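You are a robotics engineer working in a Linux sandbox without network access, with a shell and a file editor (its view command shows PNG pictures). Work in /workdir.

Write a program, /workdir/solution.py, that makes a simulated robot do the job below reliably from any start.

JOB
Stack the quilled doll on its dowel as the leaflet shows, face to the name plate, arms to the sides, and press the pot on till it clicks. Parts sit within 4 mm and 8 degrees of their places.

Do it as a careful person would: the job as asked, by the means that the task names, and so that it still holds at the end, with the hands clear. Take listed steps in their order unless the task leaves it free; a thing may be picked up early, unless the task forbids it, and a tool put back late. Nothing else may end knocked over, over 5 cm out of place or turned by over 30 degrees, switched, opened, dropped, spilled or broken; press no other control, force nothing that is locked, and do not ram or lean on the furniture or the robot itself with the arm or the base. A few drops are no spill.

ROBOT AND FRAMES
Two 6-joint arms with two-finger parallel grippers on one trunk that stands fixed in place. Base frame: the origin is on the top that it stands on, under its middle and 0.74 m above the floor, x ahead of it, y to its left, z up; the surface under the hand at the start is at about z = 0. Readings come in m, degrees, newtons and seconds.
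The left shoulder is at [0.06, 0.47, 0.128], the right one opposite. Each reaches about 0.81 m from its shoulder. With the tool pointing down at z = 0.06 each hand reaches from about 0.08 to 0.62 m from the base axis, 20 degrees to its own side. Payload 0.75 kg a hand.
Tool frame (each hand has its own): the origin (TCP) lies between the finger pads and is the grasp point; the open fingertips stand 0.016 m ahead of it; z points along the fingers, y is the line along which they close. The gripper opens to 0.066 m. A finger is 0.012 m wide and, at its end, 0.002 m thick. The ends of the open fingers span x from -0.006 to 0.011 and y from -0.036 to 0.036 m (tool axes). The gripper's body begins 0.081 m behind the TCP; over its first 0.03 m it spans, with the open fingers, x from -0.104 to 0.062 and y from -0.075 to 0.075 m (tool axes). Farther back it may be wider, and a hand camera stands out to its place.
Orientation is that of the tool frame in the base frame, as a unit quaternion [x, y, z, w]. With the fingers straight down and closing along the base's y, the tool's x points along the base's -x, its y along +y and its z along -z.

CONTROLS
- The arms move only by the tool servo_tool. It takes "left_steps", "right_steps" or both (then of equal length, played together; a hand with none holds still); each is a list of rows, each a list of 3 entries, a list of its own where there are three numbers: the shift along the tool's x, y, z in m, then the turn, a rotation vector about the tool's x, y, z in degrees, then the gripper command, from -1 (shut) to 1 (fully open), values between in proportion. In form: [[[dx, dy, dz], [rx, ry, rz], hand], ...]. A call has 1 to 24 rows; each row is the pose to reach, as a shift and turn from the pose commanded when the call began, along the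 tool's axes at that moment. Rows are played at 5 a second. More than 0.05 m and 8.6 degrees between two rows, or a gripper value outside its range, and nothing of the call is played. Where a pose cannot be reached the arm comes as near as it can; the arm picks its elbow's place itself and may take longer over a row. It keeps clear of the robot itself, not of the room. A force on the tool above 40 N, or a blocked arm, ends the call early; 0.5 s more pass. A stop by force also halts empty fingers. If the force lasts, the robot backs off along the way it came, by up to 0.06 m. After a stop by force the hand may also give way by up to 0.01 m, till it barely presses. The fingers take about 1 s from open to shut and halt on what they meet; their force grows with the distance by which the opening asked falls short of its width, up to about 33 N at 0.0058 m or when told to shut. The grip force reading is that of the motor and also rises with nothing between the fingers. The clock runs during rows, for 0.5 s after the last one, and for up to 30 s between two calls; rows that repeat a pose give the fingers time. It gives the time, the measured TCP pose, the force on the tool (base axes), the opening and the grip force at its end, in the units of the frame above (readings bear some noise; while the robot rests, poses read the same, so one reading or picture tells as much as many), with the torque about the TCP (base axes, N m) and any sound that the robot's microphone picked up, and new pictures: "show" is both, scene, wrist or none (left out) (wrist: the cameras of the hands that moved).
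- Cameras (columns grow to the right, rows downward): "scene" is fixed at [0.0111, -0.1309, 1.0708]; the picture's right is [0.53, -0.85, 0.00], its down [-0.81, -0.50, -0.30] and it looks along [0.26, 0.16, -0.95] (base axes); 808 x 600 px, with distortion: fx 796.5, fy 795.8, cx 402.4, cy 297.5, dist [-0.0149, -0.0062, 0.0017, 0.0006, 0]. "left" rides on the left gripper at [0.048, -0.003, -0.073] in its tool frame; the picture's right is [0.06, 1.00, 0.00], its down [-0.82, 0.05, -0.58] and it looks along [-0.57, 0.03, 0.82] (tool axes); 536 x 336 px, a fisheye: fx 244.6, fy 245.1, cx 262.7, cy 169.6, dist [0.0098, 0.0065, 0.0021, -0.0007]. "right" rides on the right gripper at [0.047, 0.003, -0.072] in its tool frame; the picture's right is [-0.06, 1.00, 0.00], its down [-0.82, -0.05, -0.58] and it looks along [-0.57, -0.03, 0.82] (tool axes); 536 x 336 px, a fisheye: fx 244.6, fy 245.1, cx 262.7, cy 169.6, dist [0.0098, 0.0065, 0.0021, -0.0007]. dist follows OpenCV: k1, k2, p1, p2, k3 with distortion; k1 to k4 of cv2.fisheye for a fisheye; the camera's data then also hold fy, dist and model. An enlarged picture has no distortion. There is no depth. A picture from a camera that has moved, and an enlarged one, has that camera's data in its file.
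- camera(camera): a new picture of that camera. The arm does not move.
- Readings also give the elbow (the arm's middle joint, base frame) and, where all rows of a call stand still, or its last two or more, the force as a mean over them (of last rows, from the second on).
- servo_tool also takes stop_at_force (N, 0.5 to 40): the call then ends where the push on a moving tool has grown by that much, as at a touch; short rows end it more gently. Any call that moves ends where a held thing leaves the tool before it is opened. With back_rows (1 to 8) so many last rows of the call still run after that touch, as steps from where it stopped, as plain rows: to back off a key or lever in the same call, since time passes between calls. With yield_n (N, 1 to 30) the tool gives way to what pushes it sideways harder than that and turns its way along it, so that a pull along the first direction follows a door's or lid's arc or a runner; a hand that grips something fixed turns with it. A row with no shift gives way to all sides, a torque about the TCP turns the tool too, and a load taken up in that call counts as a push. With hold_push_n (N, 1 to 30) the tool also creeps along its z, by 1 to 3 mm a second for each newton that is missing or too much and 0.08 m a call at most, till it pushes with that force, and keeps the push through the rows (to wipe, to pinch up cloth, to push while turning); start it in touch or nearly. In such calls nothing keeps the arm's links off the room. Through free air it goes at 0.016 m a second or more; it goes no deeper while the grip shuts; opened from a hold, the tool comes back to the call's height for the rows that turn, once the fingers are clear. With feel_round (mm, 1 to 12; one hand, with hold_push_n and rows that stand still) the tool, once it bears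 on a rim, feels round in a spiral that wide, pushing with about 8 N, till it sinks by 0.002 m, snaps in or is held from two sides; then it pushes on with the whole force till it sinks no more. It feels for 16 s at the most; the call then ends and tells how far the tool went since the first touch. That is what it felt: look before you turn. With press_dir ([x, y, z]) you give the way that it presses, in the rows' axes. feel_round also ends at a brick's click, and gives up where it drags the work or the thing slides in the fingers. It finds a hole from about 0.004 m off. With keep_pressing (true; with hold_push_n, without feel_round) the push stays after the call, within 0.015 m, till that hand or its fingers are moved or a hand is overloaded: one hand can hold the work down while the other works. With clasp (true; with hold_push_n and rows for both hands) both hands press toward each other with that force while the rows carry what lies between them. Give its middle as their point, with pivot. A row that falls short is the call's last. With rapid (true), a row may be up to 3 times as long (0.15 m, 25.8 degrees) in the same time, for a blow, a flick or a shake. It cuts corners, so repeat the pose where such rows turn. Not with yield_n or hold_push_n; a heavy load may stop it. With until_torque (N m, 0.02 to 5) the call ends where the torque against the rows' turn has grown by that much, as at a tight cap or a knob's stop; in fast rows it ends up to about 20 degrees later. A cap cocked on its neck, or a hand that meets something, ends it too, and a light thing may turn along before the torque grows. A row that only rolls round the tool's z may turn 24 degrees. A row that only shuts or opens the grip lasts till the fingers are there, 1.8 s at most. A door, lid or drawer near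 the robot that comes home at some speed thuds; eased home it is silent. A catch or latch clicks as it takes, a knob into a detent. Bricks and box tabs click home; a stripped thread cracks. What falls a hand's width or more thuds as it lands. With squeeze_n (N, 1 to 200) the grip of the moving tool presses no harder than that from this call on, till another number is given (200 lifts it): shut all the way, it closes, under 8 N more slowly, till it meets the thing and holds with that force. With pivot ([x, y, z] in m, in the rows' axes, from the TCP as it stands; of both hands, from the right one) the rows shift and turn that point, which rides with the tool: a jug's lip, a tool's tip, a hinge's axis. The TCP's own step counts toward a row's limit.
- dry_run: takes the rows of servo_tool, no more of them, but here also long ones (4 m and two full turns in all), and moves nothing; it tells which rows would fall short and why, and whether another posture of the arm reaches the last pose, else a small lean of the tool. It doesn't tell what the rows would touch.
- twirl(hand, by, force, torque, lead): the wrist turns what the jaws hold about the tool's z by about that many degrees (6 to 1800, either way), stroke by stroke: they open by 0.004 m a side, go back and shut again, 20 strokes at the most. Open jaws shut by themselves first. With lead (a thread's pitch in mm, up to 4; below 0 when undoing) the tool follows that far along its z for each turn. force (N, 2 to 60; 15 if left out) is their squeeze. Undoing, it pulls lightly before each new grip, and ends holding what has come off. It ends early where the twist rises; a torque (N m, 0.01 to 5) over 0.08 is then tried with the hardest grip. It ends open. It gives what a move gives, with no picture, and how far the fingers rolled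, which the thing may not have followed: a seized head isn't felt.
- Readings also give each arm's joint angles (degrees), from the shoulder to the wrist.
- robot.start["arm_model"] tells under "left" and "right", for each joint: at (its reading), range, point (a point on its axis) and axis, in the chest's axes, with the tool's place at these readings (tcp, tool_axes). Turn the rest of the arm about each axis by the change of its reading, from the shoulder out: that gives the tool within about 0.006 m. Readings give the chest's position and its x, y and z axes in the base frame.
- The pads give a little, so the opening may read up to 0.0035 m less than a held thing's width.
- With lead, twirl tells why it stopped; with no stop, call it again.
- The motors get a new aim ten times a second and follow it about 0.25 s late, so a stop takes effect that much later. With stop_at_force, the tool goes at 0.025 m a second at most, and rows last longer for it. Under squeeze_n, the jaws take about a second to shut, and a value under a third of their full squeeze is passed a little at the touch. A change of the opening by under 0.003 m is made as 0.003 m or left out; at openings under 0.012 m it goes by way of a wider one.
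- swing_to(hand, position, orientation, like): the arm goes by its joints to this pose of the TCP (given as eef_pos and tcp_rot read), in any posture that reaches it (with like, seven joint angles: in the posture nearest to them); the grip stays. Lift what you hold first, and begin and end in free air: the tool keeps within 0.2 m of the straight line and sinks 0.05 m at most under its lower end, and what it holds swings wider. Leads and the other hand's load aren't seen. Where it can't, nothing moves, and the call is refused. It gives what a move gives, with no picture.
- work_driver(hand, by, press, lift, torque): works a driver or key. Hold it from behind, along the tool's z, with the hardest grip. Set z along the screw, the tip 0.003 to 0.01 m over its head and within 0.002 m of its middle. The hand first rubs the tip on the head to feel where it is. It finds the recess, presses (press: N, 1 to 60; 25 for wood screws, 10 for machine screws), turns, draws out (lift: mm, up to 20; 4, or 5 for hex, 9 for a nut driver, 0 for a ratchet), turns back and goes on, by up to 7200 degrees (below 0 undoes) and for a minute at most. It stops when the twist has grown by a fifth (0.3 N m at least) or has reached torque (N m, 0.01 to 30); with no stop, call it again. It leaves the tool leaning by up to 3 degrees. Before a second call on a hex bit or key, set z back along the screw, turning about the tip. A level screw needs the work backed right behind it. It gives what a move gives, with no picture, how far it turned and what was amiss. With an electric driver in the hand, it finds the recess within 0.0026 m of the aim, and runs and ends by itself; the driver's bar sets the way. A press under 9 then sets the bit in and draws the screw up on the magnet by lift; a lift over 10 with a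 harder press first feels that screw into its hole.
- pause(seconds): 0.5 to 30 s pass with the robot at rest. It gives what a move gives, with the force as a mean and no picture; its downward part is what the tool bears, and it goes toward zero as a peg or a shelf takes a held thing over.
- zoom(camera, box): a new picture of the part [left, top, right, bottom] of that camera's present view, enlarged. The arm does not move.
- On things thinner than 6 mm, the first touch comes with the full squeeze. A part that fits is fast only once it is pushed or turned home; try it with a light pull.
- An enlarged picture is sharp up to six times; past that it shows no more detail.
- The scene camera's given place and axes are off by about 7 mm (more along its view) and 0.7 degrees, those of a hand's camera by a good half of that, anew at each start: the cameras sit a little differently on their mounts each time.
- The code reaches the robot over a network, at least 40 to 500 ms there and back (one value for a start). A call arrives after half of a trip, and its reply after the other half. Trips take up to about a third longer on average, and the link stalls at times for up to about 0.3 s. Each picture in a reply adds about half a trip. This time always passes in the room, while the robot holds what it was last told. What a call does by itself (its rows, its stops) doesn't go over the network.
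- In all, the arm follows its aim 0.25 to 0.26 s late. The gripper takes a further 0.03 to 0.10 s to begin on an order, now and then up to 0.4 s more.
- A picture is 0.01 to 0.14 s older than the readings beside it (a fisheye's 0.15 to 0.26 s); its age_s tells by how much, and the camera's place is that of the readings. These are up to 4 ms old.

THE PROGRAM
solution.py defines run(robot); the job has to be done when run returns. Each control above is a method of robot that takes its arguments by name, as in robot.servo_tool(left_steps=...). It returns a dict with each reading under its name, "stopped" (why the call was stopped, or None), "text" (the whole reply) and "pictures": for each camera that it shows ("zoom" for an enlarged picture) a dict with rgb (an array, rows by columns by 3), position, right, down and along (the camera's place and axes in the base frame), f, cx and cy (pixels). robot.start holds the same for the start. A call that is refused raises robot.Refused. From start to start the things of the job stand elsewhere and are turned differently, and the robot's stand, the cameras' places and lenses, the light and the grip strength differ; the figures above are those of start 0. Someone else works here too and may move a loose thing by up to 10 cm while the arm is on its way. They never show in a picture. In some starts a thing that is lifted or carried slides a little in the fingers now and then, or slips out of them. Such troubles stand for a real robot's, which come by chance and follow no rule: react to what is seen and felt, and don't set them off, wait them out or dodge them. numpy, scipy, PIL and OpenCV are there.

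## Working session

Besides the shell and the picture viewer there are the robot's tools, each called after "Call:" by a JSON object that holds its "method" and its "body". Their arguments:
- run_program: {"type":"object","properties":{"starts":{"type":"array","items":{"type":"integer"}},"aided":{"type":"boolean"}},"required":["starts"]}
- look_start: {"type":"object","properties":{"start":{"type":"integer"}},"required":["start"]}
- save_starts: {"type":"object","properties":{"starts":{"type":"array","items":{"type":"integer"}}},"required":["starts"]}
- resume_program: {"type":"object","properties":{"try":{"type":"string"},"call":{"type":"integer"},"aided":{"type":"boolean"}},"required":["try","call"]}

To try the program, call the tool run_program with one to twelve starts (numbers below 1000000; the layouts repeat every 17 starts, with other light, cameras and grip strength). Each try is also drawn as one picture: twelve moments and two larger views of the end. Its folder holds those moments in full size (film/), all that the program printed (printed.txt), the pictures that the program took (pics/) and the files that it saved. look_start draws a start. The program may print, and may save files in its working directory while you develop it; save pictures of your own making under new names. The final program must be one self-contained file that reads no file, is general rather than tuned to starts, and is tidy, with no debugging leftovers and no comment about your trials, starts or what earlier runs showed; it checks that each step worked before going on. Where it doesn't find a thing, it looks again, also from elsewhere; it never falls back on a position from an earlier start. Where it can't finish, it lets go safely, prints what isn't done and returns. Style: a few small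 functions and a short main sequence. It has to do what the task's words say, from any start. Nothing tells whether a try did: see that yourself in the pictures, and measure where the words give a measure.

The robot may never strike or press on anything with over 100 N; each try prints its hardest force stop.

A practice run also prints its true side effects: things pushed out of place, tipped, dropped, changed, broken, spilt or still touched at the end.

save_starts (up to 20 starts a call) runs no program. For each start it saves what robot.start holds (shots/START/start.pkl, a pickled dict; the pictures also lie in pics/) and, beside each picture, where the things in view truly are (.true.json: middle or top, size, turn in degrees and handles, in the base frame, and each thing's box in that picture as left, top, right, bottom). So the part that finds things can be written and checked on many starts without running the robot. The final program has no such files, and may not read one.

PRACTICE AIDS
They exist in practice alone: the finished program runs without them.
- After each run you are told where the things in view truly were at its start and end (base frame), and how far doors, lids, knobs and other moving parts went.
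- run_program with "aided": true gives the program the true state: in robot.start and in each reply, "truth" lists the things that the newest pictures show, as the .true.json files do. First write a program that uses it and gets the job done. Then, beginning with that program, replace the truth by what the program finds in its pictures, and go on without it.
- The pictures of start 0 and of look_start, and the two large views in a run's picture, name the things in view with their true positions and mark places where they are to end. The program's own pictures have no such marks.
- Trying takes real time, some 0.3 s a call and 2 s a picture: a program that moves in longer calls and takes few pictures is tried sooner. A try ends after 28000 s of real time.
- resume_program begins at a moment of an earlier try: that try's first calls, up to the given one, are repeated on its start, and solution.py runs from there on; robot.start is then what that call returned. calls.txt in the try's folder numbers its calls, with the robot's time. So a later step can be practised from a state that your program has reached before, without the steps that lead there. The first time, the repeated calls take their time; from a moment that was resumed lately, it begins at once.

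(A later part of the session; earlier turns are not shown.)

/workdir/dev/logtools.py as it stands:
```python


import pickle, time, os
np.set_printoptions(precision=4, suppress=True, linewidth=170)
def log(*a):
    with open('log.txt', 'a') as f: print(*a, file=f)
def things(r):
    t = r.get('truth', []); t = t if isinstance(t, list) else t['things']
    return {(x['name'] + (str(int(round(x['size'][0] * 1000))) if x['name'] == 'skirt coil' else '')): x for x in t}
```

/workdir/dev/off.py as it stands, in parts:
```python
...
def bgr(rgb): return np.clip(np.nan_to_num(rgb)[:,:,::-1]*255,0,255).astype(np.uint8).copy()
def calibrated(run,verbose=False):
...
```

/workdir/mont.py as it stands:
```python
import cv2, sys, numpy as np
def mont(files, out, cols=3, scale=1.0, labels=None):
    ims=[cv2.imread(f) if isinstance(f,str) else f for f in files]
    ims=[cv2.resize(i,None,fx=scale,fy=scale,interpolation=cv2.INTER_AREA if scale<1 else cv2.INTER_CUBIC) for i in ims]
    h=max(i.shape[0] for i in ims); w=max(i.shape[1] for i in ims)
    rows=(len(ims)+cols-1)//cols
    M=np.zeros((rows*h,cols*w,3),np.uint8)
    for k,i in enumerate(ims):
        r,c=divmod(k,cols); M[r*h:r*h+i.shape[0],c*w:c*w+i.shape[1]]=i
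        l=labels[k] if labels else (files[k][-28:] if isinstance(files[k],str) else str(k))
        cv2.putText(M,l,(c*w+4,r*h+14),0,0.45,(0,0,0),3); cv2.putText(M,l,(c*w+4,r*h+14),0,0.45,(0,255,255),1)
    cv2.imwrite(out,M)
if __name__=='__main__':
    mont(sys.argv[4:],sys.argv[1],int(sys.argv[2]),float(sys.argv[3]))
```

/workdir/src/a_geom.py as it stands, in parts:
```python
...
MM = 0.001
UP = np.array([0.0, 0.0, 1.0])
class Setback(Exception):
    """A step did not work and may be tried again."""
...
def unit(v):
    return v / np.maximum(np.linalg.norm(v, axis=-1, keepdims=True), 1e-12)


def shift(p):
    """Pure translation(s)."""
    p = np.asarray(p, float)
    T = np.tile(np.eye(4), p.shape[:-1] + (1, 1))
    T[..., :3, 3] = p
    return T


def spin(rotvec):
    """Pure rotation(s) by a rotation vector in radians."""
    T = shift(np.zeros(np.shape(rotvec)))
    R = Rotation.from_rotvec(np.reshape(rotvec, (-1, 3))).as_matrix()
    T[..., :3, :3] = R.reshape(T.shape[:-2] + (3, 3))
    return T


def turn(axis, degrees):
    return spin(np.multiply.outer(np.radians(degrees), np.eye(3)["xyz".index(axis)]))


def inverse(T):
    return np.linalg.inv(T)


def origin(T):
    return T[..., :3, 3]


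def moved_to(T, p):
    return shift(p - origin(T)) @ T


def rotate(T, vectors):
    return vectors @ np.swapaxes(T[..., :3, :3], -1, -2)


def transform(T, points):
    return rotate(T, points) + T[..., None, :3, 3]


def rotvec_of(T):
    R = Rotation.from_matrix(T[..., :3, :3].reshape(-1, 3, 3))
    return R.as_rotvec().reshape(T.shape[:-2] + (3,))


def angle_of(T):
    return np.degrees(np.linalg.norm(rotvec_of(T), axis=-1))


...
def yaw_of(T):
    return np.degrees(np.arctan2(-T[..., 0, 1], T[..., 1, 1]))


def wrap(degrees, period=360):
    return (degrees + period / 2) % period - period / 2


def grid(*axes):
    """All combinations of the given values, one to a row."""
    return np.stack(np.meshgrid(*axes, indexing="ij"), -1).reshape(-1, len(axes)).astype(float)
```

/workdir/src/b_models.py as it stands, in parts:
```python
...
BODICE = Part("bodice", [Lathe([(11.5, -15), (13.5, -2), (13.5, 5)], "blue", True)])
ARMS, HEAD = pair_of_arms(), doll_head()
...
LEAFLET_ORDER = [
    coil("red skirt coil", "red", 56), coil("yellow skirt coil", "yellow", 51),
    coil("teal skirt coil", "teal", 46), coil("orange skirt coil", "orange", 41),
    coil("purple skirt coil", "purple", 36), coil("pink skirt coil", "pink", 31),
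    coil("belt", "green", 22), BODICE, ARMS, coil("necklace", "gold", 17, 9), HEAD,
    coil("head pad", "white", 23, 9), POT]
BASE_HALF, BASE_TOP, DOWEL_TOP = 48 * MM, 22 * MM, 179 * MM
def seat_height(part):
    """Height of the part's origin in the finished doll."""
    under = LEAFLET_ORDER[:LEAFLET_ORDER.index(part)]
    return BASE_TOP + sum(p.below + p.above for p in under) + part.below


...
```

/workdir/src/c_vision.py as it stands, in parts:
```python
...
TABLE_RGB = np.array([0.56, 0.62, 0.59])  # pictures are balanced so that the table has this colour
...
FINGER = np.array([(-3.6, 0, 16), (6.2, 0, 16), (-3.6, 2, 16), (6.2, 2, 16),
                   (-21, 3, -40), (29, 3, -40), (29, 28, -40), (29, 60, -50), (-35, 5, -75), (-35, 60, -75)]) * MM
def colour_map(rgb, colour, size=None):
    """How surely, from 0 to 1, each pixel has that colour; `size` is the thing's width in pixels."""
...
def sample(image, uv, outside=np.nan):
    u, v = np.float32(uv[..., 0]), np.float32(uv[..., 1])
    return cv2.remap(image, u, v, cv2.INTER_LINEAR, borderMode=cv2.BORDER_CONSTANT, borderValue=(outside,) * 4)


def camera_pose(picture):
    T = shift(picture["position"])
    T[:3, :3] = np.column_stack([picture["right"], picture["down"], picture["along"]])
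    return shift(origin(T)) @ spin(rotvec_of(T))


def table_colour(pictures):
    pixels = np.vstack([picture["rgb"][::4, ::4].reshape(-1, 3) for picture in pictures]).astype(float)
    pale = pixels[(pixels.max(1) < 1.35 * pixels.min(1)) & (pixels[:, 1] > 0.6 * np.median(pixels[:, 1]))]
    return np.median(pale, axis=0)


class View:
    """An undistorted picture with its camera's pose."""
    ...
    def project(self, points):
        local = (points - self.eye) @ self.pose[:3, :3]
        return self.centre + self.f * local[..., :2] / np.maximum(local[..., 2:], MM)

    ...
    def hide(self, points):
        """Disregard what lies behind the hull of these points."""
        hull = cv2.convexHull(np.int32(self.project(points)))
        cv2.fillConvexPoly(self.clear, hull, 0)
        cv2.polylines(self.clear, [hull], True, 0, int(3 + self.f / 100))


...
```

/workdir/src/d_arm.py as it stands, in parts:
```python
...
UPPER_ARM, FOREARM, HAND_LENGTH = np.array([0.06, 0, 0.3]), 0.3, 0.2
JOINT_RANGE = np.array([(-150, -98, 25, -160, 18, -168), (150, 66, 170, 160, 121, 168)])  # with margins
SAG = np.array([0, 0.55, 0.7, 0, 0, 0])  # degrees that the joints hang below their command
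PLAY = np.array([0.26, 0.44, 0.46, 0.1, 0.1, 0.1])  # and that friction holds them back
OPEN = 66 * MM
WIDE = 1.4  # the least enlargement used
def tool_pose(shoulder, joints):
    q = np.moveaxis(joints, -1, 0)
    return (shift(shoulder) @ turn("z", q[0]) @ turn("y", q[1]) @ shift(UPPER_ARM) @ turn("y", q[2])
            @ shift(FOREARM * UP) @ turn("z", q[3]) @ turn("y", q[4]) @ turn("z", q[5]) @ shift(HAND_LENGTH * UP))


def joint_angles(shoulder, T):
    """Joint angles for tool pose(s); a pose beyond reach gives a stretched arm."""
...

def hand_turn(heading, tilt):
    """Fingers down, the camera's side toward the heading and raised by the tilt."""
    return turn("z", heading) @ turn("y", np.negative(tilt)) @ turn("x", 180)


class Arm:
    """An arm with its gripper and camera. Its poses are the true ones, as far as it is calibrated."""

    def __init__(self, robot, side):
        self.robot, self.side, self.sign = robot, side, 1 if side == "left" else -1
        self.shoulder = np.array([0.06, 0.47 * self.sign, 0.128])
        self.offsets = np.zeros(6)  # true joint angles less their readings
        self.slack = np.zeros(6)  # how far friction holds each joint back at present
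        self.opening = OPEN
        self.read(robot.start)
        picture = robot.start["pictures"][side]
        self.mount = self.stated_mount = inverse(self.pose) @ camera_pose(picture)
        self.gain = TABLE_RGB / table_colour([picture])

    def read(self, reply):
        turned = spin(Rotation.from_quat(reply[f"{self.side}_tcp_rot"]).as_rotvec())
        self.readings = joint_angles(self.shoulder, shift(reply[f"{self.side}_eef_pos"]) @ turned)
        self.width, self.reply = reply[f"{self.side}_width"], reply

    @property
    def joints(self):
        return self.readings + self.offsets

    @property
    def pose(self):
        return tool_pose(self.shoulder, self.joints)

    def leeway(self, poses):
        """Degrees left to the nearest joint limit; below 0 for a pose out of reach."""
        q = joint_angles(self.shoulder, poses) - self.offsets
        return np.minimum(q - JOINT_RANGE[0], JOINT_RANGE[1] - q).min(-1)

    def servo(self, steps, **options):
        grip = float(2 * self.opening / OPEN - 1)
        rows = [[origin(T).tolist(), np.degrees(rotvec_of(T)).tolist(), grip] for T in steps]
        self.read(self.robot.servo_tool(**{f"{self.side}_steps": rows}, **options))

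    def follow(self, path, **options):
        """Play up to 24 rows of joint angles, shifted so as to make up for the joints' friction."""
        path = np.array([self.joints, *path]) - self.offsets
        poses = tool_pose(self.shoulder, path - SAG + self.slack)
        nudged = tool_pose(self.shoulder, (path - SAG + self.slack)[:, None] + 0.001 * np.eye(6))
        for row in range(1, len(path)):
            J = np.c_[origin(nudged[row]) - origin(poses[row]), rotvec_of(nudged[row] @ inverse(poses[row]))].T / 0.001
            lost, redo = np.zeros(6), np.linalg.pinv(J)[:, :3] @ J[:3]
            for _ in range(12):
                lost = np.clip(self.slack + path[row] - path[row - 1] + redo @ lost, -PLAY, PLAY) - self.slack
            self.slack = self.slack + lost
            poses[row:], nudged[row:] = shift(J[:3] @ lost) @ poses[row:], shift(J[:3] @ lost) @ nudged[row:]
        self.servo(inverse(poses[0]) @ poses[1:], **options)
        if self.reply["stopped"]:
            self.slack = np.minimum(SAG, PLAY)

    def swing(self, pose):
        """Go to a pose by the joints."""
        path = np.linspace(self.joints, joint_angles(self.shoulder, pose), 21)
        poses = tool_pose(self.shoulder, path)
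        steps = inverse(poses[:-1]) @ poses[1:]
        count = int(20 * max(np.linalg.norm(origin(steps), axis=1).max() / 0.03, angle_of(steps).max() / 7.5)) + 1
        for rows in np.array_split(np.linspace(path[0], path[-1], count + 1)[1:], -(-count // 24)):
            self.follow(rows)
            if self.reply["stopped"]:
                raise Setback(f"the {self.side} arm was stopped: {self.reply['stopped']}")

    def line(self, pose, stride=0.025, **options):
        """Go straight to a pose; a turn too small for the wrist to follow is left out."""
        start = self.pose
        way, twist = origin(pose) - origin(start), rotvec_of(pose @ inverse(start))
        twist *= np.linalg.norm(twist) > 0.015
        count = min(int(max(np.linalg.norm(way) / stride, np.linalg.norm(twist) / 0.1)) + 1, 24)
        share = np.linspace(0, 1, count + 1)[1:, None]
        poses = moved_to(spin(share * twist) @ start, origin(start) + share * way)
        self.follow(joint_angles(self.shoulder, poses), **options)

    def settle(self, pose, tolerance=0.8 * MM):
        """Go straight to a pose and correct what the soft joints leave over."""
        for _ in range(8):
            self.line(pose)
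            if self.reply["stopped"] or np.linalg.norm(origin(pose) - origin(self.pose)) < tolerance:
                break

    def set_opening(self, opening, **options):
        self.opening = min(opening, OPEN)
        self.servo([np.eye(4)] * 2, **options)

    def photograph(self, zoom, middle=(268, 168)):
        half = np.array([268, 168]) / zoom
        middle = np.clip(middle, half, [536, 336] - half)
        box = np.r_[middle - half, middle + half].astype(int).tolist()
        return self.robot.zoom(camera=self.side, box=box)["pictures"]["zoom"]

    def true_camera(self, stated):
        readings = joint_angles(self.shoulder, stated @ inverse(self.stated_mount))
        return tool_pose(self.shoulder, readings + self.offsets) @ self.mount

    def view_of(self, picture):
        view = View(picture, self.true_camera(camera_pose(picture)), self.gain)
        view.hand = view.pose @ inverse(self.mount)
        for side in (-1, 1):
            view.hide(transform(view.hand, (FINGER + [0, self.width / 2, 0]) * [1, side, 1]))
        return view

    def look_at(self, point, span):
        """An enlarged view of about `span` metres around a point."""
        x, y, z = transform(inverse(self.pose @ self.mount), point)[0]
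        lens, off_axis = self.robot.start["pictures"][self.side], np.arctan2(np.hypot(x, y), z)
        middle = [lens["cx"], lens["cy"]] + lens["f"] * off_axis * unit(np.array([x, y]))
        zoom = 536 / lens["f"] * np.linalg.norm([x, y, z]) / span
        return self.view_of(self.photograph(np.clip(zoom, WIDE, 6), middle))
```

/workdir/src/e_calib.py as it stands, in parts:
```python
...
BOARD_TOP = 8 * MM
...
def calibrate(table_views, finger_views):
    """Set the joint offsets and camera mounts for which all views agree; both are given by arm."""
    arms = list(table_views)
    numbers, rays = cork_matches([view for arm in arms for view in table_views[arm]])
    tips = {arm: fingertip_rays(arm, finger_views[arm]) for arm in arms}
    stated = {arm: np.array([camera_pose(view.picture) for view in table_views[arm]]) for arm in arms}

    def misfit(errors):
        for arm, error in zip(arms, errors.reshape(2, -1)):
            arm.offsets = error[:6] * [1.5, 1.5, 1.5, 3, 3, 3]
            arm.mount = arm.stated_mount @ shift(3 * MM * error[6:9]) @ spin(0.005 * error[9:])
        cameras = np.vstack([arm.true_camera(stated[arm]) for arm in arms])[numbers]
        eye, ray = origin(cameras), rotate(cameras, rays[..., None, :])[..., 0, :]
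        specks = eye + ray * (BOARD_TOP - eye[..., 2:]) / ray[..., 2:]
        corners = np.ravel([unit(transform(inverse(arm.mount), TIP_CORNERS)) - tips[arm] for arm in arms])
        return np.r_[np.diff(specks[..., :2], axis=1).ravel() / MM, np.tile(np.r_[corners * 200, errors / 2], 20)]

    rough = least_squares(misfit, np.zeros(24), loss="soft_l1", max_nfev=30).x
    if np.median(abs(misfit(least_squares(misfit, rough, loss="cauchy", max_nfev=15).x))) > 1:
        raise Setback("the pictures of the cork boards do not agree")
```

View /workdir/v/a.png

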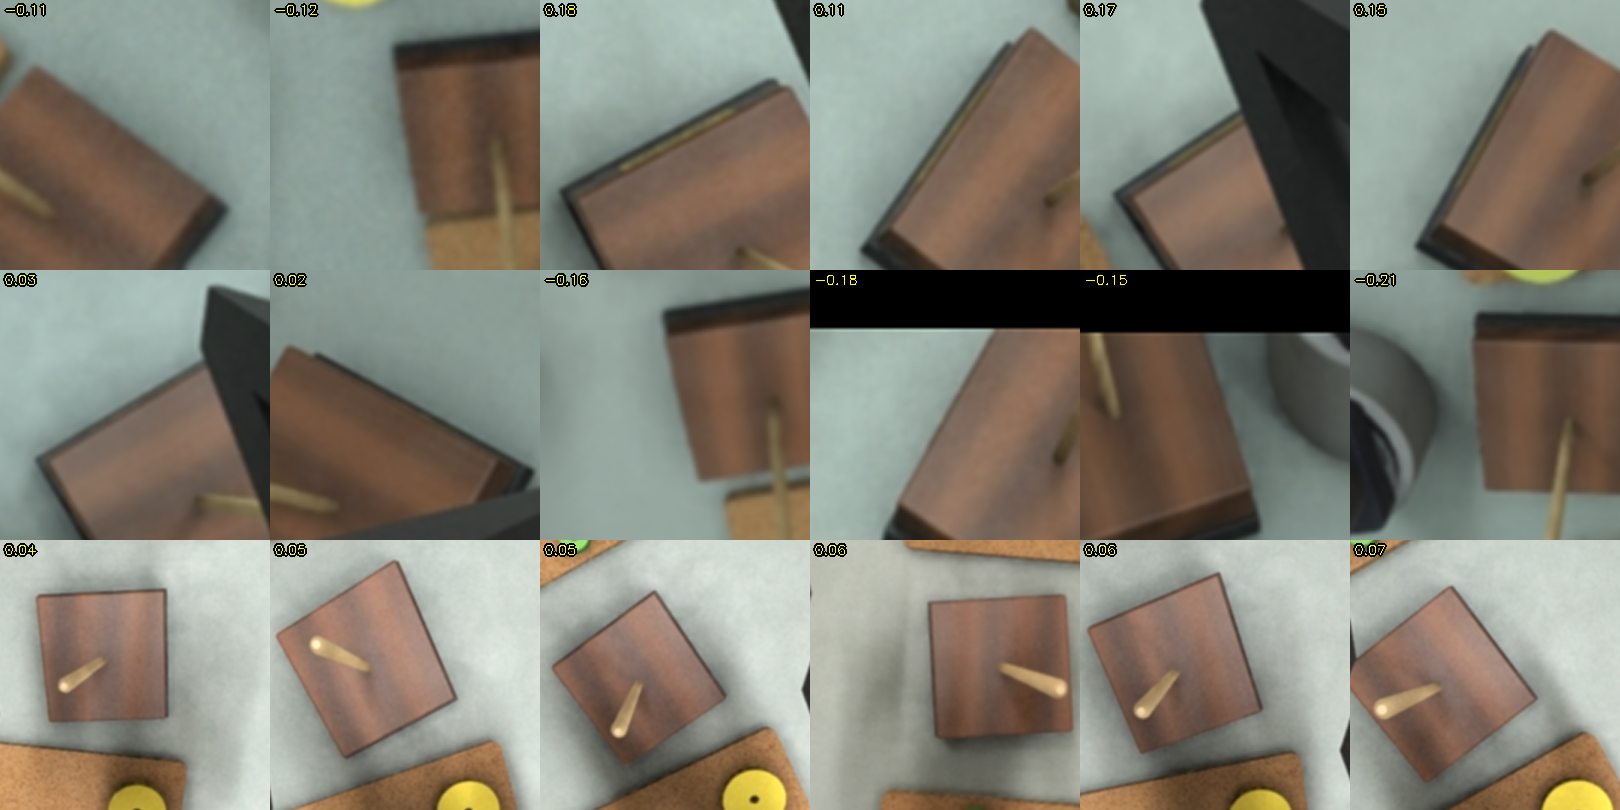

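```bash
cd /workdir && python - <<'EOF'
s=open('src/d_arm.py').read()
a=s.index("class Arm:")
s=s[:a].replace('''def hand_turn(''','''def elbow_place(shoulder, joints):
    return origin(shift(shoulder) @ turn("z", joints[..., 0]) @ turn("y", joints[..., 1]) @ shift(UPPER_ARM))


def hand_turn(''')+'''class Arm:
    """An arm with its gripper and camera. Joint angles are as read; poses are the true ones."""

    def __init__(self, robot, side):
        self.robot, self.side, self.sign = robot, side, 1 if side == "left" else -1
        self.shoulder = np.array([0.06, 0.47 * self.sign, 0.128])
        self.home = shift([0.27, 0.42 * self.sign, 0.25]) @ hand_turn(180, 0)
        self.offsets, self.tool = np.zeros(6), np.eye(4)  # errors of the joints and of the fingers' place
        self.slack = np.zeros(6)  # how far friction holds each joint back at present
        self.opening, self.part, self.hold = OPEN, None, None  # `hold` is the held part's pose in the hand
        self.read(robot.start)
        self.lens = robot.start["pictures"][side]
        self.mount = self.stated_mount = inverse(self.pose) @ camera_pose(self.lens)
        self.gain = TABLE_RGB / table_colour([self.lens])

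    def read(self, reply, at_rest=False):
        turned = spin(Rotation.from_quat(reply[f"{self.side}_tcp_rot"]).as_rotvec())
        self.joints = joint_angles(self.shoulder, shift(reply[f"{self.side}_eef_pos"]) @ turned)
        self.width, self.reply, self.at_rest = reply[f"{self.side}_width"], reply, at_rest

    def pose_at(self, joints):
        return tool_pose(self.shoulder, joints + self.offsets) @ self.tool

    def joints_for(self, poses):
        return joint_angles(self.shoulder, poses @ inverse(self.tool)) - self.offsets

    @property
    def pose(self):
        return self.pose_at(self.joints)

    def servo(self, steps, **options):
        grip = float(2 * self.opening / OPEN - 1)
        rows = [[origin(T).tolist(), np.degrees(rotvec_of(T)).tolist(), grip] for T in steps]
        self.read(self.robot.servo_tool(**{f"{self.side}_steps": rows}, **options))

    def follow(self, path, **options):
        """Play up to 24 rows of joint angles, shifted so as to make up for the joints' friction."""
        path = np.array([self.joints, *path]) - SAG + self.slack
        poses, nudged = tool_pose(self.shoulder, path), tool_pose(self.shoulder, path[:, None] + 0.001 * np.eye(6))
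        leads = np.zeros((len(path), 3))
        for row in range(1, len(path)):
            J = np.c_[origin(nudged[row]) - origin(poses[row]), rotvec_of(nudged[row] @ inverse(poses[row]))].T / 0.001
            lost, redo = np.zeros(6), np.linalg.pinv(J)[:, :3] @ J[:3]
            for _ in range(12):
                lost = np.clip(self.slack + path[row] - path[row - 1] + redo @ lost, -PLAY, PLAY) - self.slack
            self.slack = self.slack + lost
            leads[row:] += J[:3] @ lost
        self.servo((inverse(poses[0]) @ shift(leads) @ poses)[1:], **options)
        if self.reply["stopped"]:
            self.slack = np.minimum(SAG, PLAY)
            raise Setback(f"the {self.side} arm {self.reply['stopped']}")

    def swing(self, *stations):
        """Go by the joints through the given sets of joint angles."""
        rows = [self.joints]
        for joints in stations:
            poses = self.pose_at(np.linspace(rows[-1], joints, 21))
            steps = inverse(poses[:-1]) @ poses[1:]
            count = 20 * max(np.linalg.norm(origin(steps), axis=1).max() / 0.03, angle_of(steps).max() / 7.5)
            rows.extend(np.linspace(rows[-1], joints, int(count) + 2)[1:])
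        for first in range(1, len(rows), 24):
            self.follow(rows[first:first + 24])

    def line(self, pose, stride=0.025, **options):
        """Go straight to a pose; a turn too small for the wrist to follow is left out."""
        start = self.pose
        way, twist = origin(pose) - origin(start), rotvec_of(pose @ inverse(start))
        twist *= np.linalg.norm(twist) > 0.015
        count = min(int(max(np.linalg.norm(way) / stride, np.linalg.norm(twist) / 0.1)) + 1, 24)
        share = np.linspace(0, 1, count + 1)[1:, None]
        self.follow(self.joints_for(moved_to(spin(share * twist) @ start, origin(start) + share * way)), **options)

    def settle(self, pose, tolerance=0.8 * MM):
        """Go straight to a pose and correct what the soft joints leave over."""
        for _ in range(10):
            self.line(pose, 0.01)
            if np.linalg.norm(origin(pose) - origin(self.pose)) < tolerance:
                break

    def set_opening(self, opening, **options):
        self.opening = min(opening, OPEN)
        self.servo([np.eye(4)] * 2, **options)

    def photograph(self, zoom=WIDE, middle=(268, 168)):
        if not self.at_rest:
            self.read(self.robot.pause(seconds=0.5), at_rest=True)
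        half = np.array([268, 168]) / zoom
        middle = np.clip(middle, half, [536, 336] - half)
        box = np.r_[middle - half, middle + half].astype(int).tolist()
        return self.view_of(self.robot.zoom(camera=self.side, box=box)["pictures"]["zoom"])

    def look_at(self, point, span):
        """An enlarged view of about `span` metres around a point."""
        x, y, z = transform(inverse(self.pose @ self.mount), point)[0]
        off_axis = np.arctan2(np.hypot(x, y), z) * unit(np.array([x, y]))
        zoom = 536 / self.lens["f"] * np.linalg.norm([x, y, z]) / span
        return self.photograph(np.clip(zoom, WIDE, 6), [self.lens["cx"], self.lens["cy"]] + self.lens["f"] * off_axis)

    def true_camera(self, stated):
        return self.pose_at(joint_angles(self.shoulder, stated @ inverse(self.stated_mount))) @ self.mount

    def view_of(self, picture):
        view = View(picture, self.true_camera(camera_pose(picture)), self.gain)
        for side in (-1, 1):
            view.hide(transform(view.pose @ inverse(self.mount), (FINGER + [0, self.width / 2, 0]) * [1, side, 1]))
        return view


'''
open('src/d_arm.py','w').write(s)
s=open('src/e_calib.py').read()
s=s.replace("shift(3 * MM * error[6:9]) @ spin(0.005 * error[9:])","shift(error[6:9] * [3, 3, 7] * MM) @ spin(0.005 * error[9:12])\n            arm.tool = shift(1.5 * MM * error[12:])").replace("np.zeros(24)","np.zeros(30)").replace("corners * 200","corners * 400")
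open('src/e_calib.py','w').write(s)
EOF
rm runs/*/cal.pkl
cat > src/f_scene.py <<'EOF'
# ---------------------------------------------------------------- the table and what is on it

PIXEL = 1.5 * MM
PLAN = np.stack(np.meshgrid(np.arange(-0.08, 0.75, PIXEL), np.arange(-0.6, 0.56, PIXEL), 12 * MM), -1)[:, :, 0]


def plan_view(views):
    """The table from straight above: the median of what the views show of each spot."""
    layers = np.sort([sample(np.where(view.clear[..., None] > 0, view.rgb, np.float32(np.nan)), view.project(PLAN))
                      for view in views], axis=0)
    middle = np.take_along_axis(layers, np.isfinite(layers).sum(0)[None] // 2, 0)[0]
    return np.where(np.isnan(middle), np.float32(TABLE_RGB), middle)


def find_shapes(score, shapes, least):
    """Poses, best first, where a map of the table is high inside one of the blocks and low around it."""
    count = int((np.linalg.norm(shapes[0].half[:2]) + shapes[0].rounding) / PIXEL)
    steps, responses, poses = np.arange(-count - 10, count + 11) * PIXEL, [], []
    for shape in shapes:
        gap = shape.distance(grid(steps, steps, [0])).reshape(len(steps), -1).T
        inside, around = gap <= 0, (gap > 2 * PIXEL) & (gap < 9 * PIXEL)
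        responses.append(cv2.filter2D(np.float32(score), -1, inside / inside.sum() - around / around.sum()))
    response = np.max(responses, axis=0)
    while response.max() > least and len(poses) < 3:
        u, v = cv2.minMaxLoc(response)[3]
        poses.append(shift(PLAN[v, u] * [1, 1, 0]) @ shapes[np.argmax([r[v, u] for r in responses])].pose)
        cv2.circle(response, (u, v), int(1.3 * count) + 3, 0, -1)
    return poses


class Block:
    """A box that stands on its pose's origin, widened all round by `rounding`."""

    def __init__(self, pose, size, rounding=0.0):
        self.pose, self.half, self.rounding = pose, np.array(size) / 2, rounding

    def distance(self, points):
        x, y, z = np.moveaxis(abs(transform(inverse(self.pose), points) - self.half * UP) - self.half, -1, 0)
        beside = np.hypot(np.maximum(x, 0), np.maximum(y, 0)) - self.rounding
        return np.hypot(np.maximum(beside, 0), np.maximum(z, 0))


def post(place, height, radius):
    return Block(shift([*place[:2], 0]), (0, 0, height), radius)


def rectangles(length, width, yaws):
    return [Block(turn("z", yaw), (length, width, 0)) for yaw in yaws]


def blocks_of(part, pose):
    return [Block(pose @ lathe.frame @ shift(lathe.outer[0, 1] * UP), (0, 0, np.ptp(lathe.outer[:, 1])),
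                  lathe.outer[:, 0].max() + 2 * MM) for lathe in part.lathes]


class Scene:
    """Where the stand, the leaflet, the boards and the parts are."""

    def __init__(self, arms):
        self.arms, self.stacked, self.loose = arms, [], {}
        self.leaflet, self.boards, self.stand = None, [], turn("z", 180)

    def map(self, views):
        plan = plan_view(views)
        paper = np.clip(5 * (plan.min(2) - 0.55), 0, 1) * (plan[..., 0] > 0.94 * plan[..., 1])
        ahead = cv2.dilate(paper, np.ones((1, 12)), anchor=(11, 0))
        feet = find_shapes(paper - np.roll(ahead, 10, 1), rectangles(0.015, 0.42, range(-24, 25, 2)), 0.15)
        stands = find_shapes(colour_map(plan, "wood"), rectangles(0.096, 0.096, range(0, 90, 3)), 0.4)
        if not feet or not stands:
            raise Setback("the stand or the leaflet cannot be found")
        self.leaflet = feet[0] @ shift([-0.008, 0, 0])
        self.stand = stands[0] @ turn("z", 90 * round(yaw_of(inverse(stands[0]) @ self.stand) / 90))
        self.boards = find_shapes(colour_map(plan, "cork"), rectangles(0.21, 0.19, range(0, 180, 3)), 0.4)
        for part in LEAFLET_ORDER[len(self.stacked):]:
            self.loose[part] = self.spots(plan, part)

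    def spots(self, plan, part):
        """Likely places of a part in a plan view, away from the robot, the stand and the leaflet."""
        x, y, _ = np.moveaxis(transform(inverse(self.leaflet), PLAN), -1, 0)
        free = (x < 0) | (abs(y) > 0.215)
        for block in self.robot_blocks() + [Block(self.stand, (0.1, 0.1, 1))]:
            free &= block.distance(PLAN) > 0
        score = colour_map(plan, part.colour, 2 * part.radius / PIXEL) * free
        return [shift((part.below + 4 * MM) * UP) @ pose for pose in find_shapes(score, [post((0, 0), 0, part.radius)], 0.2)]

    def seat(self, part):
        return self.stand @ shift(seat_height(part) * UP)

    def robot_blocks(self):
        return ([post((0, 0), 0.12, 0.06), post((0, 0), 1.2, 0.035)]
                + [post(arm.shoulder, height, radius) for arm in self.arms for height, radius in ((0.08, 0.115), (0.2, 0.07))])

    def obstacles(self, arm, but=None):
        """Everything that an arm could run into, save one part."""
        other = next(a for a in self.arms if a is not arm)
        blocks = self.robot_blocks() + [Block(board, (0.212, 0.192, BOARD_TOP)) for board in self.boards]
        blocks += [Block(shift(-UP), (9, 9, 1)), Block(shift([0, -1.09, 0]), (9, 1, 1)),
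                   Block(other.pose @ shift(-0.25 * UP), (0.1, 0.05, 0.27), 0.06),
                   Block(self.stand, (0.102, 0.102, BASE_TOP)), post(origin(self.stand), DOWEL_TOP, 3 * MM),
                   Block(self.leaflet @ turn("y", 22) @ shift([0.09, 0, 0]), (0.18, 0.425, 0.3))]
        for part in self.stacked:
            blocks += blocks_of(part, self.seat(part))
        for part, poses in self.loose.items():
            if poses and part not in (but, arm.part):
                blocks += blocks_of(part, poses[0]) + blocks_of(part, shift(6 * MM * UP) @ poses[0])[:1]
        return blocks


EOF
cat > src/g_plan.py <<'EOF'
# ---------------------------------------------------------------- planning

FINGER_BALLS = np.array([(-2.4, 1, 14.8, 1.5), (5, 1, 14.8, 1.5), (-3, 2, 8, 3.5), (8, 2, 8, 3.5), (-4, 4, -3, 6),
                         (10, 4, -3, 6), (-5, 7, -18, 10), (13, 7, -18, 10), (-7, 13, -38, 16), (15, 13, -38, 16),
                         (0, 18, -62, 27)]) * MM  # x, y, z and radius
HAND_BALLS = np.array([(0, y, -101, 26) for y in (-60, -30, 0, 30, 60)]
                      + [(53, 0, -80, 17), (35, 0, -105, 22), (-93, 10, -116, 22), (-93, -10, -116, 22),
                         (-65, 0, -124, 28), (0, 0, -135, 38), (0, 0, -175, 46), (0, 0, -210, 50)]) * MM
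SIGHT_LINE = unit(np.array([-0.46, 0, 0.89]))  # from the camera past the fingertips, in the hand's axes
HOVER = 40 * MM


def clearance(arm, joints, blocks, opening, load=None):
    """Least gap between the arm and the blocks, apart for the fingertips and for all the rest."""
    finger = FINGER_BALLS + [0, opening / 2, 0, 0]
    balls = np.vstack([np.stack([finger, finger * [1, -1, 1, 1]], 1).reshape(-1, 4), HAND_BALLS])
    if load:
        balls = np.vstack([balls, np.insert(transform(arm.hold, load.points[::len(load.points) // 24]), 3, 4 * MM, 1)])
    poses = arm.pose_at(joints)
    forearm = np.linspace(elbow_place(arm.shoulder, joints), origin(poses @ shift(-HAND_LENGTH * UP)), 6, axis=-2)
    centres = np.concatenate([transform(poses, balls[:, :3]), forearm], -2)
    gaps = np.min([block.distance(centres.reshape(-1, 3)) for block in blocks], axis=0).reshape(centres.shape[:-1])
    gaps -= np.r_[balls[:, 3], [0.04] * 6]
    return gaps[..., :8].min(-1), gaps[..., 8:].min(-1)


def awkwardness(arm, joints, blocks, opening, load=None):
    """Small where there is room and the joints are far from their limits, infinite where it cannot be."""
    leeway = np.minimum(joints - JOINT_RANGE[0], JOINT_RANGE[1] - joints).min(-1)
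    cost, within = np.full(leeway.shape, np.inf), leeway > 0
    if within.any():
        tips, rest = clearance(arm, joints[within], blocks, opening, load)
        cost[within] = np.where(np.minimum(tips, rest) > 0, np.exp(-tips / 0.002) + 2 * np.exp(-rest / 0.008), np.inf)
    return cost + np.exp(-np.maximum(leeway, 0) / 8)


def travel(scene, arm, goal):
    """Take the hand to a pose by the roomiest short way, raising or drawing back the arm as needed."""
    detours = np.array([(0, -back, back - up, 0, 0, 0) for back in (0, 12, 30) for up in (0, 7, 15, 28)])
    blocks, start, end = scene.obstacles(arm), arm.joints, arm.joints_for(goal)

    def leg(a, b):
        tips, rest = clearance(arm, np.linspace(a, b, int(abs(b - a).max() / 5) + 6), blocks, arm.width, arm.part)
        return np.linalg.norm((b - a)[..., :3], axis=-1) / 100 + np.exp(1 - np.minimum(tips, rest).min(0) / 0.012)

    out, back = (np.clip(q + detours, np.minimum(q, JOINT_RANGE[0]), np.maximum(q, JOINT_RANGE[1])) for q in (start, end))
    cost = leg(start, out)[:, None] + leg(out[:, None], back) + leg(back, end)
    i, k = np.unravel_index(cost.argmin(), cost.shape)
    arm.swing(out[i], back[k], end)


def bring(scene, arm, goal):
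    """Send the other arm home, then take this one to a pose."""
    for other in scene.arms:
        if other is not arm and np.linalg.norm(origin(other.pose) - origin(other.home)) > 0.03:
            travel(scene, other, other.home)
    travel(scene, arm, goal)


def go_and_face(scene, point, distances, side=UP):
    """Bring the camera that suits best to face a point, as nearly as may be from the given side."""
    heading, tilt, distance = grid(range(0, 360, 15), range(-30, 61, 10), distances).T
    options = []
    for arm in scene.arms:
        blocks = scene.obstacles(arm)
        poses = shift(point) @ hand_turn(heading, tilt) @ shift(-origin(arm.mount) - distance[:, None] * SIGHT_LINE)
        outward = -rotate(poses, SIGHT_LINE)
        sight = point + np.linspace(0.05, min(distances), 12)[:, None, None] * outward
        hidden = np.any([block.distance(sight) < 5 * MM for block in blocks], axis=(0, 1))
        joints = arm.joints_for(poses)
        cost = (awkwardness(arm, joints, blocks, OPEN + 0.02) + 3 * hidden - 4 * outward @ side
                + 3 * distance + abs(joints - arm.joints).max(1) / 1000 - joints[:, 2] / 200)
        options.append((cost.min(), arm, poses[cost.argmin()]))
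    cost, arm, pose = min(options, key=lambda option: option[0])
    if cost == np.inf:
        raise Setback("no camera can get near enough")
    bring(scene, arm, pose)
    return arm


def grips_on(part):
    """Hand poses in the part's frame, by tilt and heading, and whether the fingers fit there."""
    tilt, heading = np.meshgrid(np.arange(-98, 99, 7), np.arange(0, 360, 10), indexing="ij")
    depth = max(17.5 * MM - part.below, 9 * MM)
    pinch = np.stack([(1.3 - 3 * np.clip(tilt / 30, -1, 1)) * MM, 0 * tilt, depth + 0 * tilt], -1)
    grips = hand_turn(heading, tilt) @ shift(-pinch)
    x, y, z = np.moveaxis(transform(inverse(grips), part.points), -1, 0) / MM
    under_finger = (z < 19) & (x > -12 + 0.31 * z) & (x < 16 - 0.41 * z)
    return grips, tilt, (abs(y) * under_finger).max(-1) < part.radius / MM + 0.5


def pick_cost(scene, arm, part, hands):
    """How awkward it is to take up or set down a part with these hand poses."""
    joints = arm.joints_for(np.array([shift(height * UP) @ hands for height in (0, HOVER / 2, HOVER)]))
    return awkwardness(arm, joints, scene.obstacles(arm, part), wide_enough(part)).max(0)


def wide_enough(part):
    return min(2 * part.radius + 12 * MM, OPEN)


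def threading_cost(scene, arm, part, grips):
    """How awkward it is to thread a part on with these grips, and how far it is then left to slide."""
    rises = np.linspace(DOWEL_TOP + part.below + 20 * MM - seat_height(part), 0, 12)
    joints = arm.joints_for(np.array([shift(rise * UP) @ scene.seat(part) @ grips for rise in rises]))
    cost = np.maximum.accumulate(awkwardness(arm, joints, scene.obstacles(arm, part), 2 * part.radius + 8 * MM))
    cost = np.moveaxis(cost, 0, -1) + np.where(rises <= max(rises[0] - 0.07, 0), 25 * rises, np.inf)
    return cost.min(-1), rises[cost.argmin(-1)]


def plan_grip(scene, part, pose):
    """The arm and grip with which the part can be both taken up and threaded on."""
    grips, tilt, fits = grips_on(part)
    options = []
    for arm in scene.arms:
        cost = pick_cost(scene, arm, part, pose @ grips) + np.where(fits, ((tilt - 20) / 60) ** 2, np.inf)
        rows = np.isfinite(cost).any(1)
        if rows.any():
            threading = threading_cost(scene, arm, part, grips[rows])[0]
            cost[rows] += np.min([np.roll(threading, k // 10, 1) for k in range(0, 360, part.period or 10)], axis=0)
        options.append((cost.min(), arm, grips.reshape(-1, 4, 4)[cost.argmin()]))
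    return min(options, key=lambda option: option[0])


EOF
cat > dev/t5.py <<'EOF'
exec(open('/workdir/dev/off.py').read())
ims=[]
for run in sys.argv[1:]:
    arms,views,TH=calibrated(run); sc=Scene(arms); t=time.time(); sc.map(views); print(run,'%.1fs'%(time.time()-t),[(origin(a.tool)*1000).round(1) for a in arms])
    for a in arms: a.joints=a.joints_for(a.home)
    print('  leaflet',origin(sc.leaflet@shift([.0965,0,0]))[:2]-TH['doll leaflet']['centre'][:2],wrap(yaw_of(sc.leaflet)-90-TH['doll leaflet']['yaw']).round(),'stand',origin(sc.stand)[:2]-TH['doll stand']['centre'][:2],wrap(yaw_of(sc.stand)+90-TH['doll stand']['yaw']).round(),len(sc.boards))
    print('  ',{p.colour:[int(1000*np.linalg.norm(origin(T)[:2]-TH[TRUE[p]]['centre'][:2])) for T in sc.loose[p]] for p in LEAFLET_ORDER})
    sc.loose[ARMS]=[shift(np.array(TH[TRUE[ARMS]]['centre'])-[0,0,0.013])@turn('z',TH[TRUE[ARMS]]['yaw']-90)]; sc.loose[BODICE]=[shift(np.array(TH[TRUE[BODICE]]['centre'])+[0,0,0.005])]
    out=[];t=time.time()
    for p in LEAFLET_ORDER:
        T=sc.loose[p][0] if p.colour=='blue' else shift(TH[TRUE[p]]['centre'])@turn('z',TH[TRUE[p]]['yaw']-90)
        c,a,g=plan_grip(sc,p,T); out.append('%s %s %.1f t%d'%(p.colour,a.side[0],c,np.degrees(np.arctan2(g[2,0],-g[2,2])).round())); sc.stacked.append(p); del sc.loose[p]
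    print('  ',' | '.join(out),'%.1fs'%(time.time()-t))
    v=views[3]; im=bgr(v.rgb)
    for y in(-.21,.21):
        for ang,col in((22,(0,0,255)),(30,(255,0,0))):
            for u in v.project(transform(sc.leaflet@turn('y',ang),grid([0],[y],np.arange(0,.31,.02)))): cv2.circle(im,tuple(np.int32(u)),2,col,-1)
    ims.append(im)
mont(ims,'/workdir/v/a.png',3,0.6)
EOF
cat >> dev/logtools.py <<'EOF'
TRUE = dict(zip(LEAFLET_ORDER, ['skirt coil56', 'skirt coil51', 'skirt coil46', 'skirt coil41', 'skirt coil36', 'skirt coil31', 'belt coil', 'bodice coil', 'pair of arms', 'necklace coil', 'doll head', 'head pad coil', 'water pot']))
EOF
python dev/t5.py 013_start12 013_start16 013_start2 007_start0 007_start14 012_start6
```

```text
013_start12 5.3s [array([ 2.9, -0.1, -1.2]), array([ 1.9, -0.3, -0.2])]
  leaflet [ 0.     -0.0045] 0.0 stand [0.    0.003] 0.0 2
   {'red': [5], 'yellow': [2], 'teal': [6], 'orange': [6, 528], 'purple': [3], 'pink': [4], 'green': [3], 'blue': [3, 183], 'gold': [0, 95, 415], 'hair': [2, 680, 482], 'white': [6, 67, 543], 'clay': [6]}
   red l 3.2 t-28 | yellow l 2.2 t-28 | teal l 2.7 t-28 | orange l 2.5 t-28 | purple r 2.3 t28 | pink l 2.1 t21 | green r 2.0 t28 | blue r 0.7 t21 | blue r 1.0 t7 | gold r 2.1 t28 | hair r 1.1 t7 | white r 2.1 t28 | clay r 0.4 t14 8.3s
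013_start16 5.5s [array([ 1.5,  0.5, -0.4]), array([2.6, 0.6, 0.4])]
  leaflet [-0.0015  0.0005] 0.0 stand [ 0.004  -0.0015] -3.0 2
   {'red': [4], 'yellow': [3], 'teal': [3], 'orange': [0], 'purple': [1], 'pink': [3], 'green': [3], 'blue': [160, 3], 'gold': [4, 121, 129], 'hair': [4, 646], 'white': [3, 575, 318], 'clay': [6]}
   red l 2.4 t49 | yellow r 2.4 t49 | teal l 2.1 t-21 | orange r 2.4 t-28 | purple l 2.3 t28 | pink l 2.1 t21 | green r 2.0 t28 | blue r 0.7 t21 | blue l inf t-98 | gold r 1.8 t7 | hair r 0.9 t14 | white r 2.0 t0 | clay r 0.4 t14 8.1s
013_start2 5.3s [array([ 2.7, -0.4,  0.3]), array([ 1.1, -0.1,  0.4])]
  leaflet [-0.0011 -0.0041] -1.0 stand [0.001 0.003] -1.0 2
   {'red': [6], 'yellow': [2], 'teal': [5], 'orange': [6], 'purple': [2], 'pink': [3], 'green': [3], 'blue': [95, 2], 'gold': [4, 298, 408], 'hair': [6, 457, 453], 'white': [1, 548, 439], 'clay': [3]}
   red l 2.4 t49 | yellow l 2.4 t49 | teal l 2.3 t49 | orange l 2.4 t-28 | purple l 1.8 t21 | pink r 2.1 t21 | green l 2.0 t28 | blue r 0.8 t21 | blue r 1.6 t7 | gold r 1.8 t7 | hair r 2.2 t21 | white r 1.9 t0 | clay r 0.4 t14 7.4s
007_start0 5.6s [array([ 2.3,  0.1, -0.2]), array([ 2.5,  0.5, -0.1])]
  leaflet [-0.004   0.0045] 1.0 stand [0.0015 0.003 ] -3.0 2
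   {'red': [2], 'yellow': [1], 'teal': [2], 'orange': [3], 'purple': [2], 'pink': [2], 'green': [0], 'blue': [139, 3], 'gold': [0, 239, 151], 'hair': [3, 324, 437], 'white': [769, 1, 472], 'clay': [3]}
   red l 2.4 t49 | yellow l 2.4 t49 | teal l 2.7 t-28 | orange l 2.4 t-28 | purple r 2.5 t7 | pink l 2.1 t21 | green r 2.0 t28 | blue r 0.6 t21 | blue r 1.5 t0 | gold r 1.8 t7 | hair r 0.9 t14 | white r 2.0 t0 | clay r 0.4 t14 8.9s
007_start14 5.5s [array([1.5, 0.7, 0.3]), array([1.8, 0.7, 0.3])]
  leaflet [ 0.0018 -0.0007] 0.0 stand [0.002  0.0025] 4.0 2
   {'red': [6], 'yellow': [3], 'teal': [3], 'orange': [4, 162], 'purple': [4], 'pink': [2], 'green': [4], 'blue': [300, 4], 'gold': [3, 455, 440], 'hair': [5], 'white': [6, 437, 651], 'clay': [4]}
   red l 2.6 t49 | yellow l 2.4 t49 | teal l 2.7 t-28 | orange r 2.4 t-28 | purple l 2.3 t49 | pink l 2.1 t21 | green r 2.0 t28 | blue r 0.7 t21 | blue r 1.8 t14 | gold r 1.8 t7 | hair r 1.0 t7 | white r 1.6 t28 | clay r 0.4 t14 9.2s
012_start6 5.6s [array([ 1.2,  0.6, -0.3]), array([ 3.1,  0.4, -1.1])]
  leaflet [-0.0032 -0.0153] 0.0 stand [-0.0055 -0.001 ] -3.0 2
   {'red': [4], 'yellow': [], 'teal': [5], 'orange': [452, 3], 'purple': [3], 'pink': [4], 'green': [5], 'blue': [248, 7], 'gold': [4, 435, 420], 'hair': [730, 6, 550], 'white': [3, 475, 457], 'clay': [6]}
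   red l 3.2 t-28 | yellow l 2.4 t49 | teal r 2.0 t-21 | orange l 2.4 t-28 | purple l 2.3 t49 | pink l 2.1 t21 | green r 2.0 t28 | blue r 0.7 t21 | blue r 1.5 t7 | gold r 1.8 t7 | hair r 1.0 t7 | white r 2.1 t28 | clay r 0.4 t21 9.9s
```

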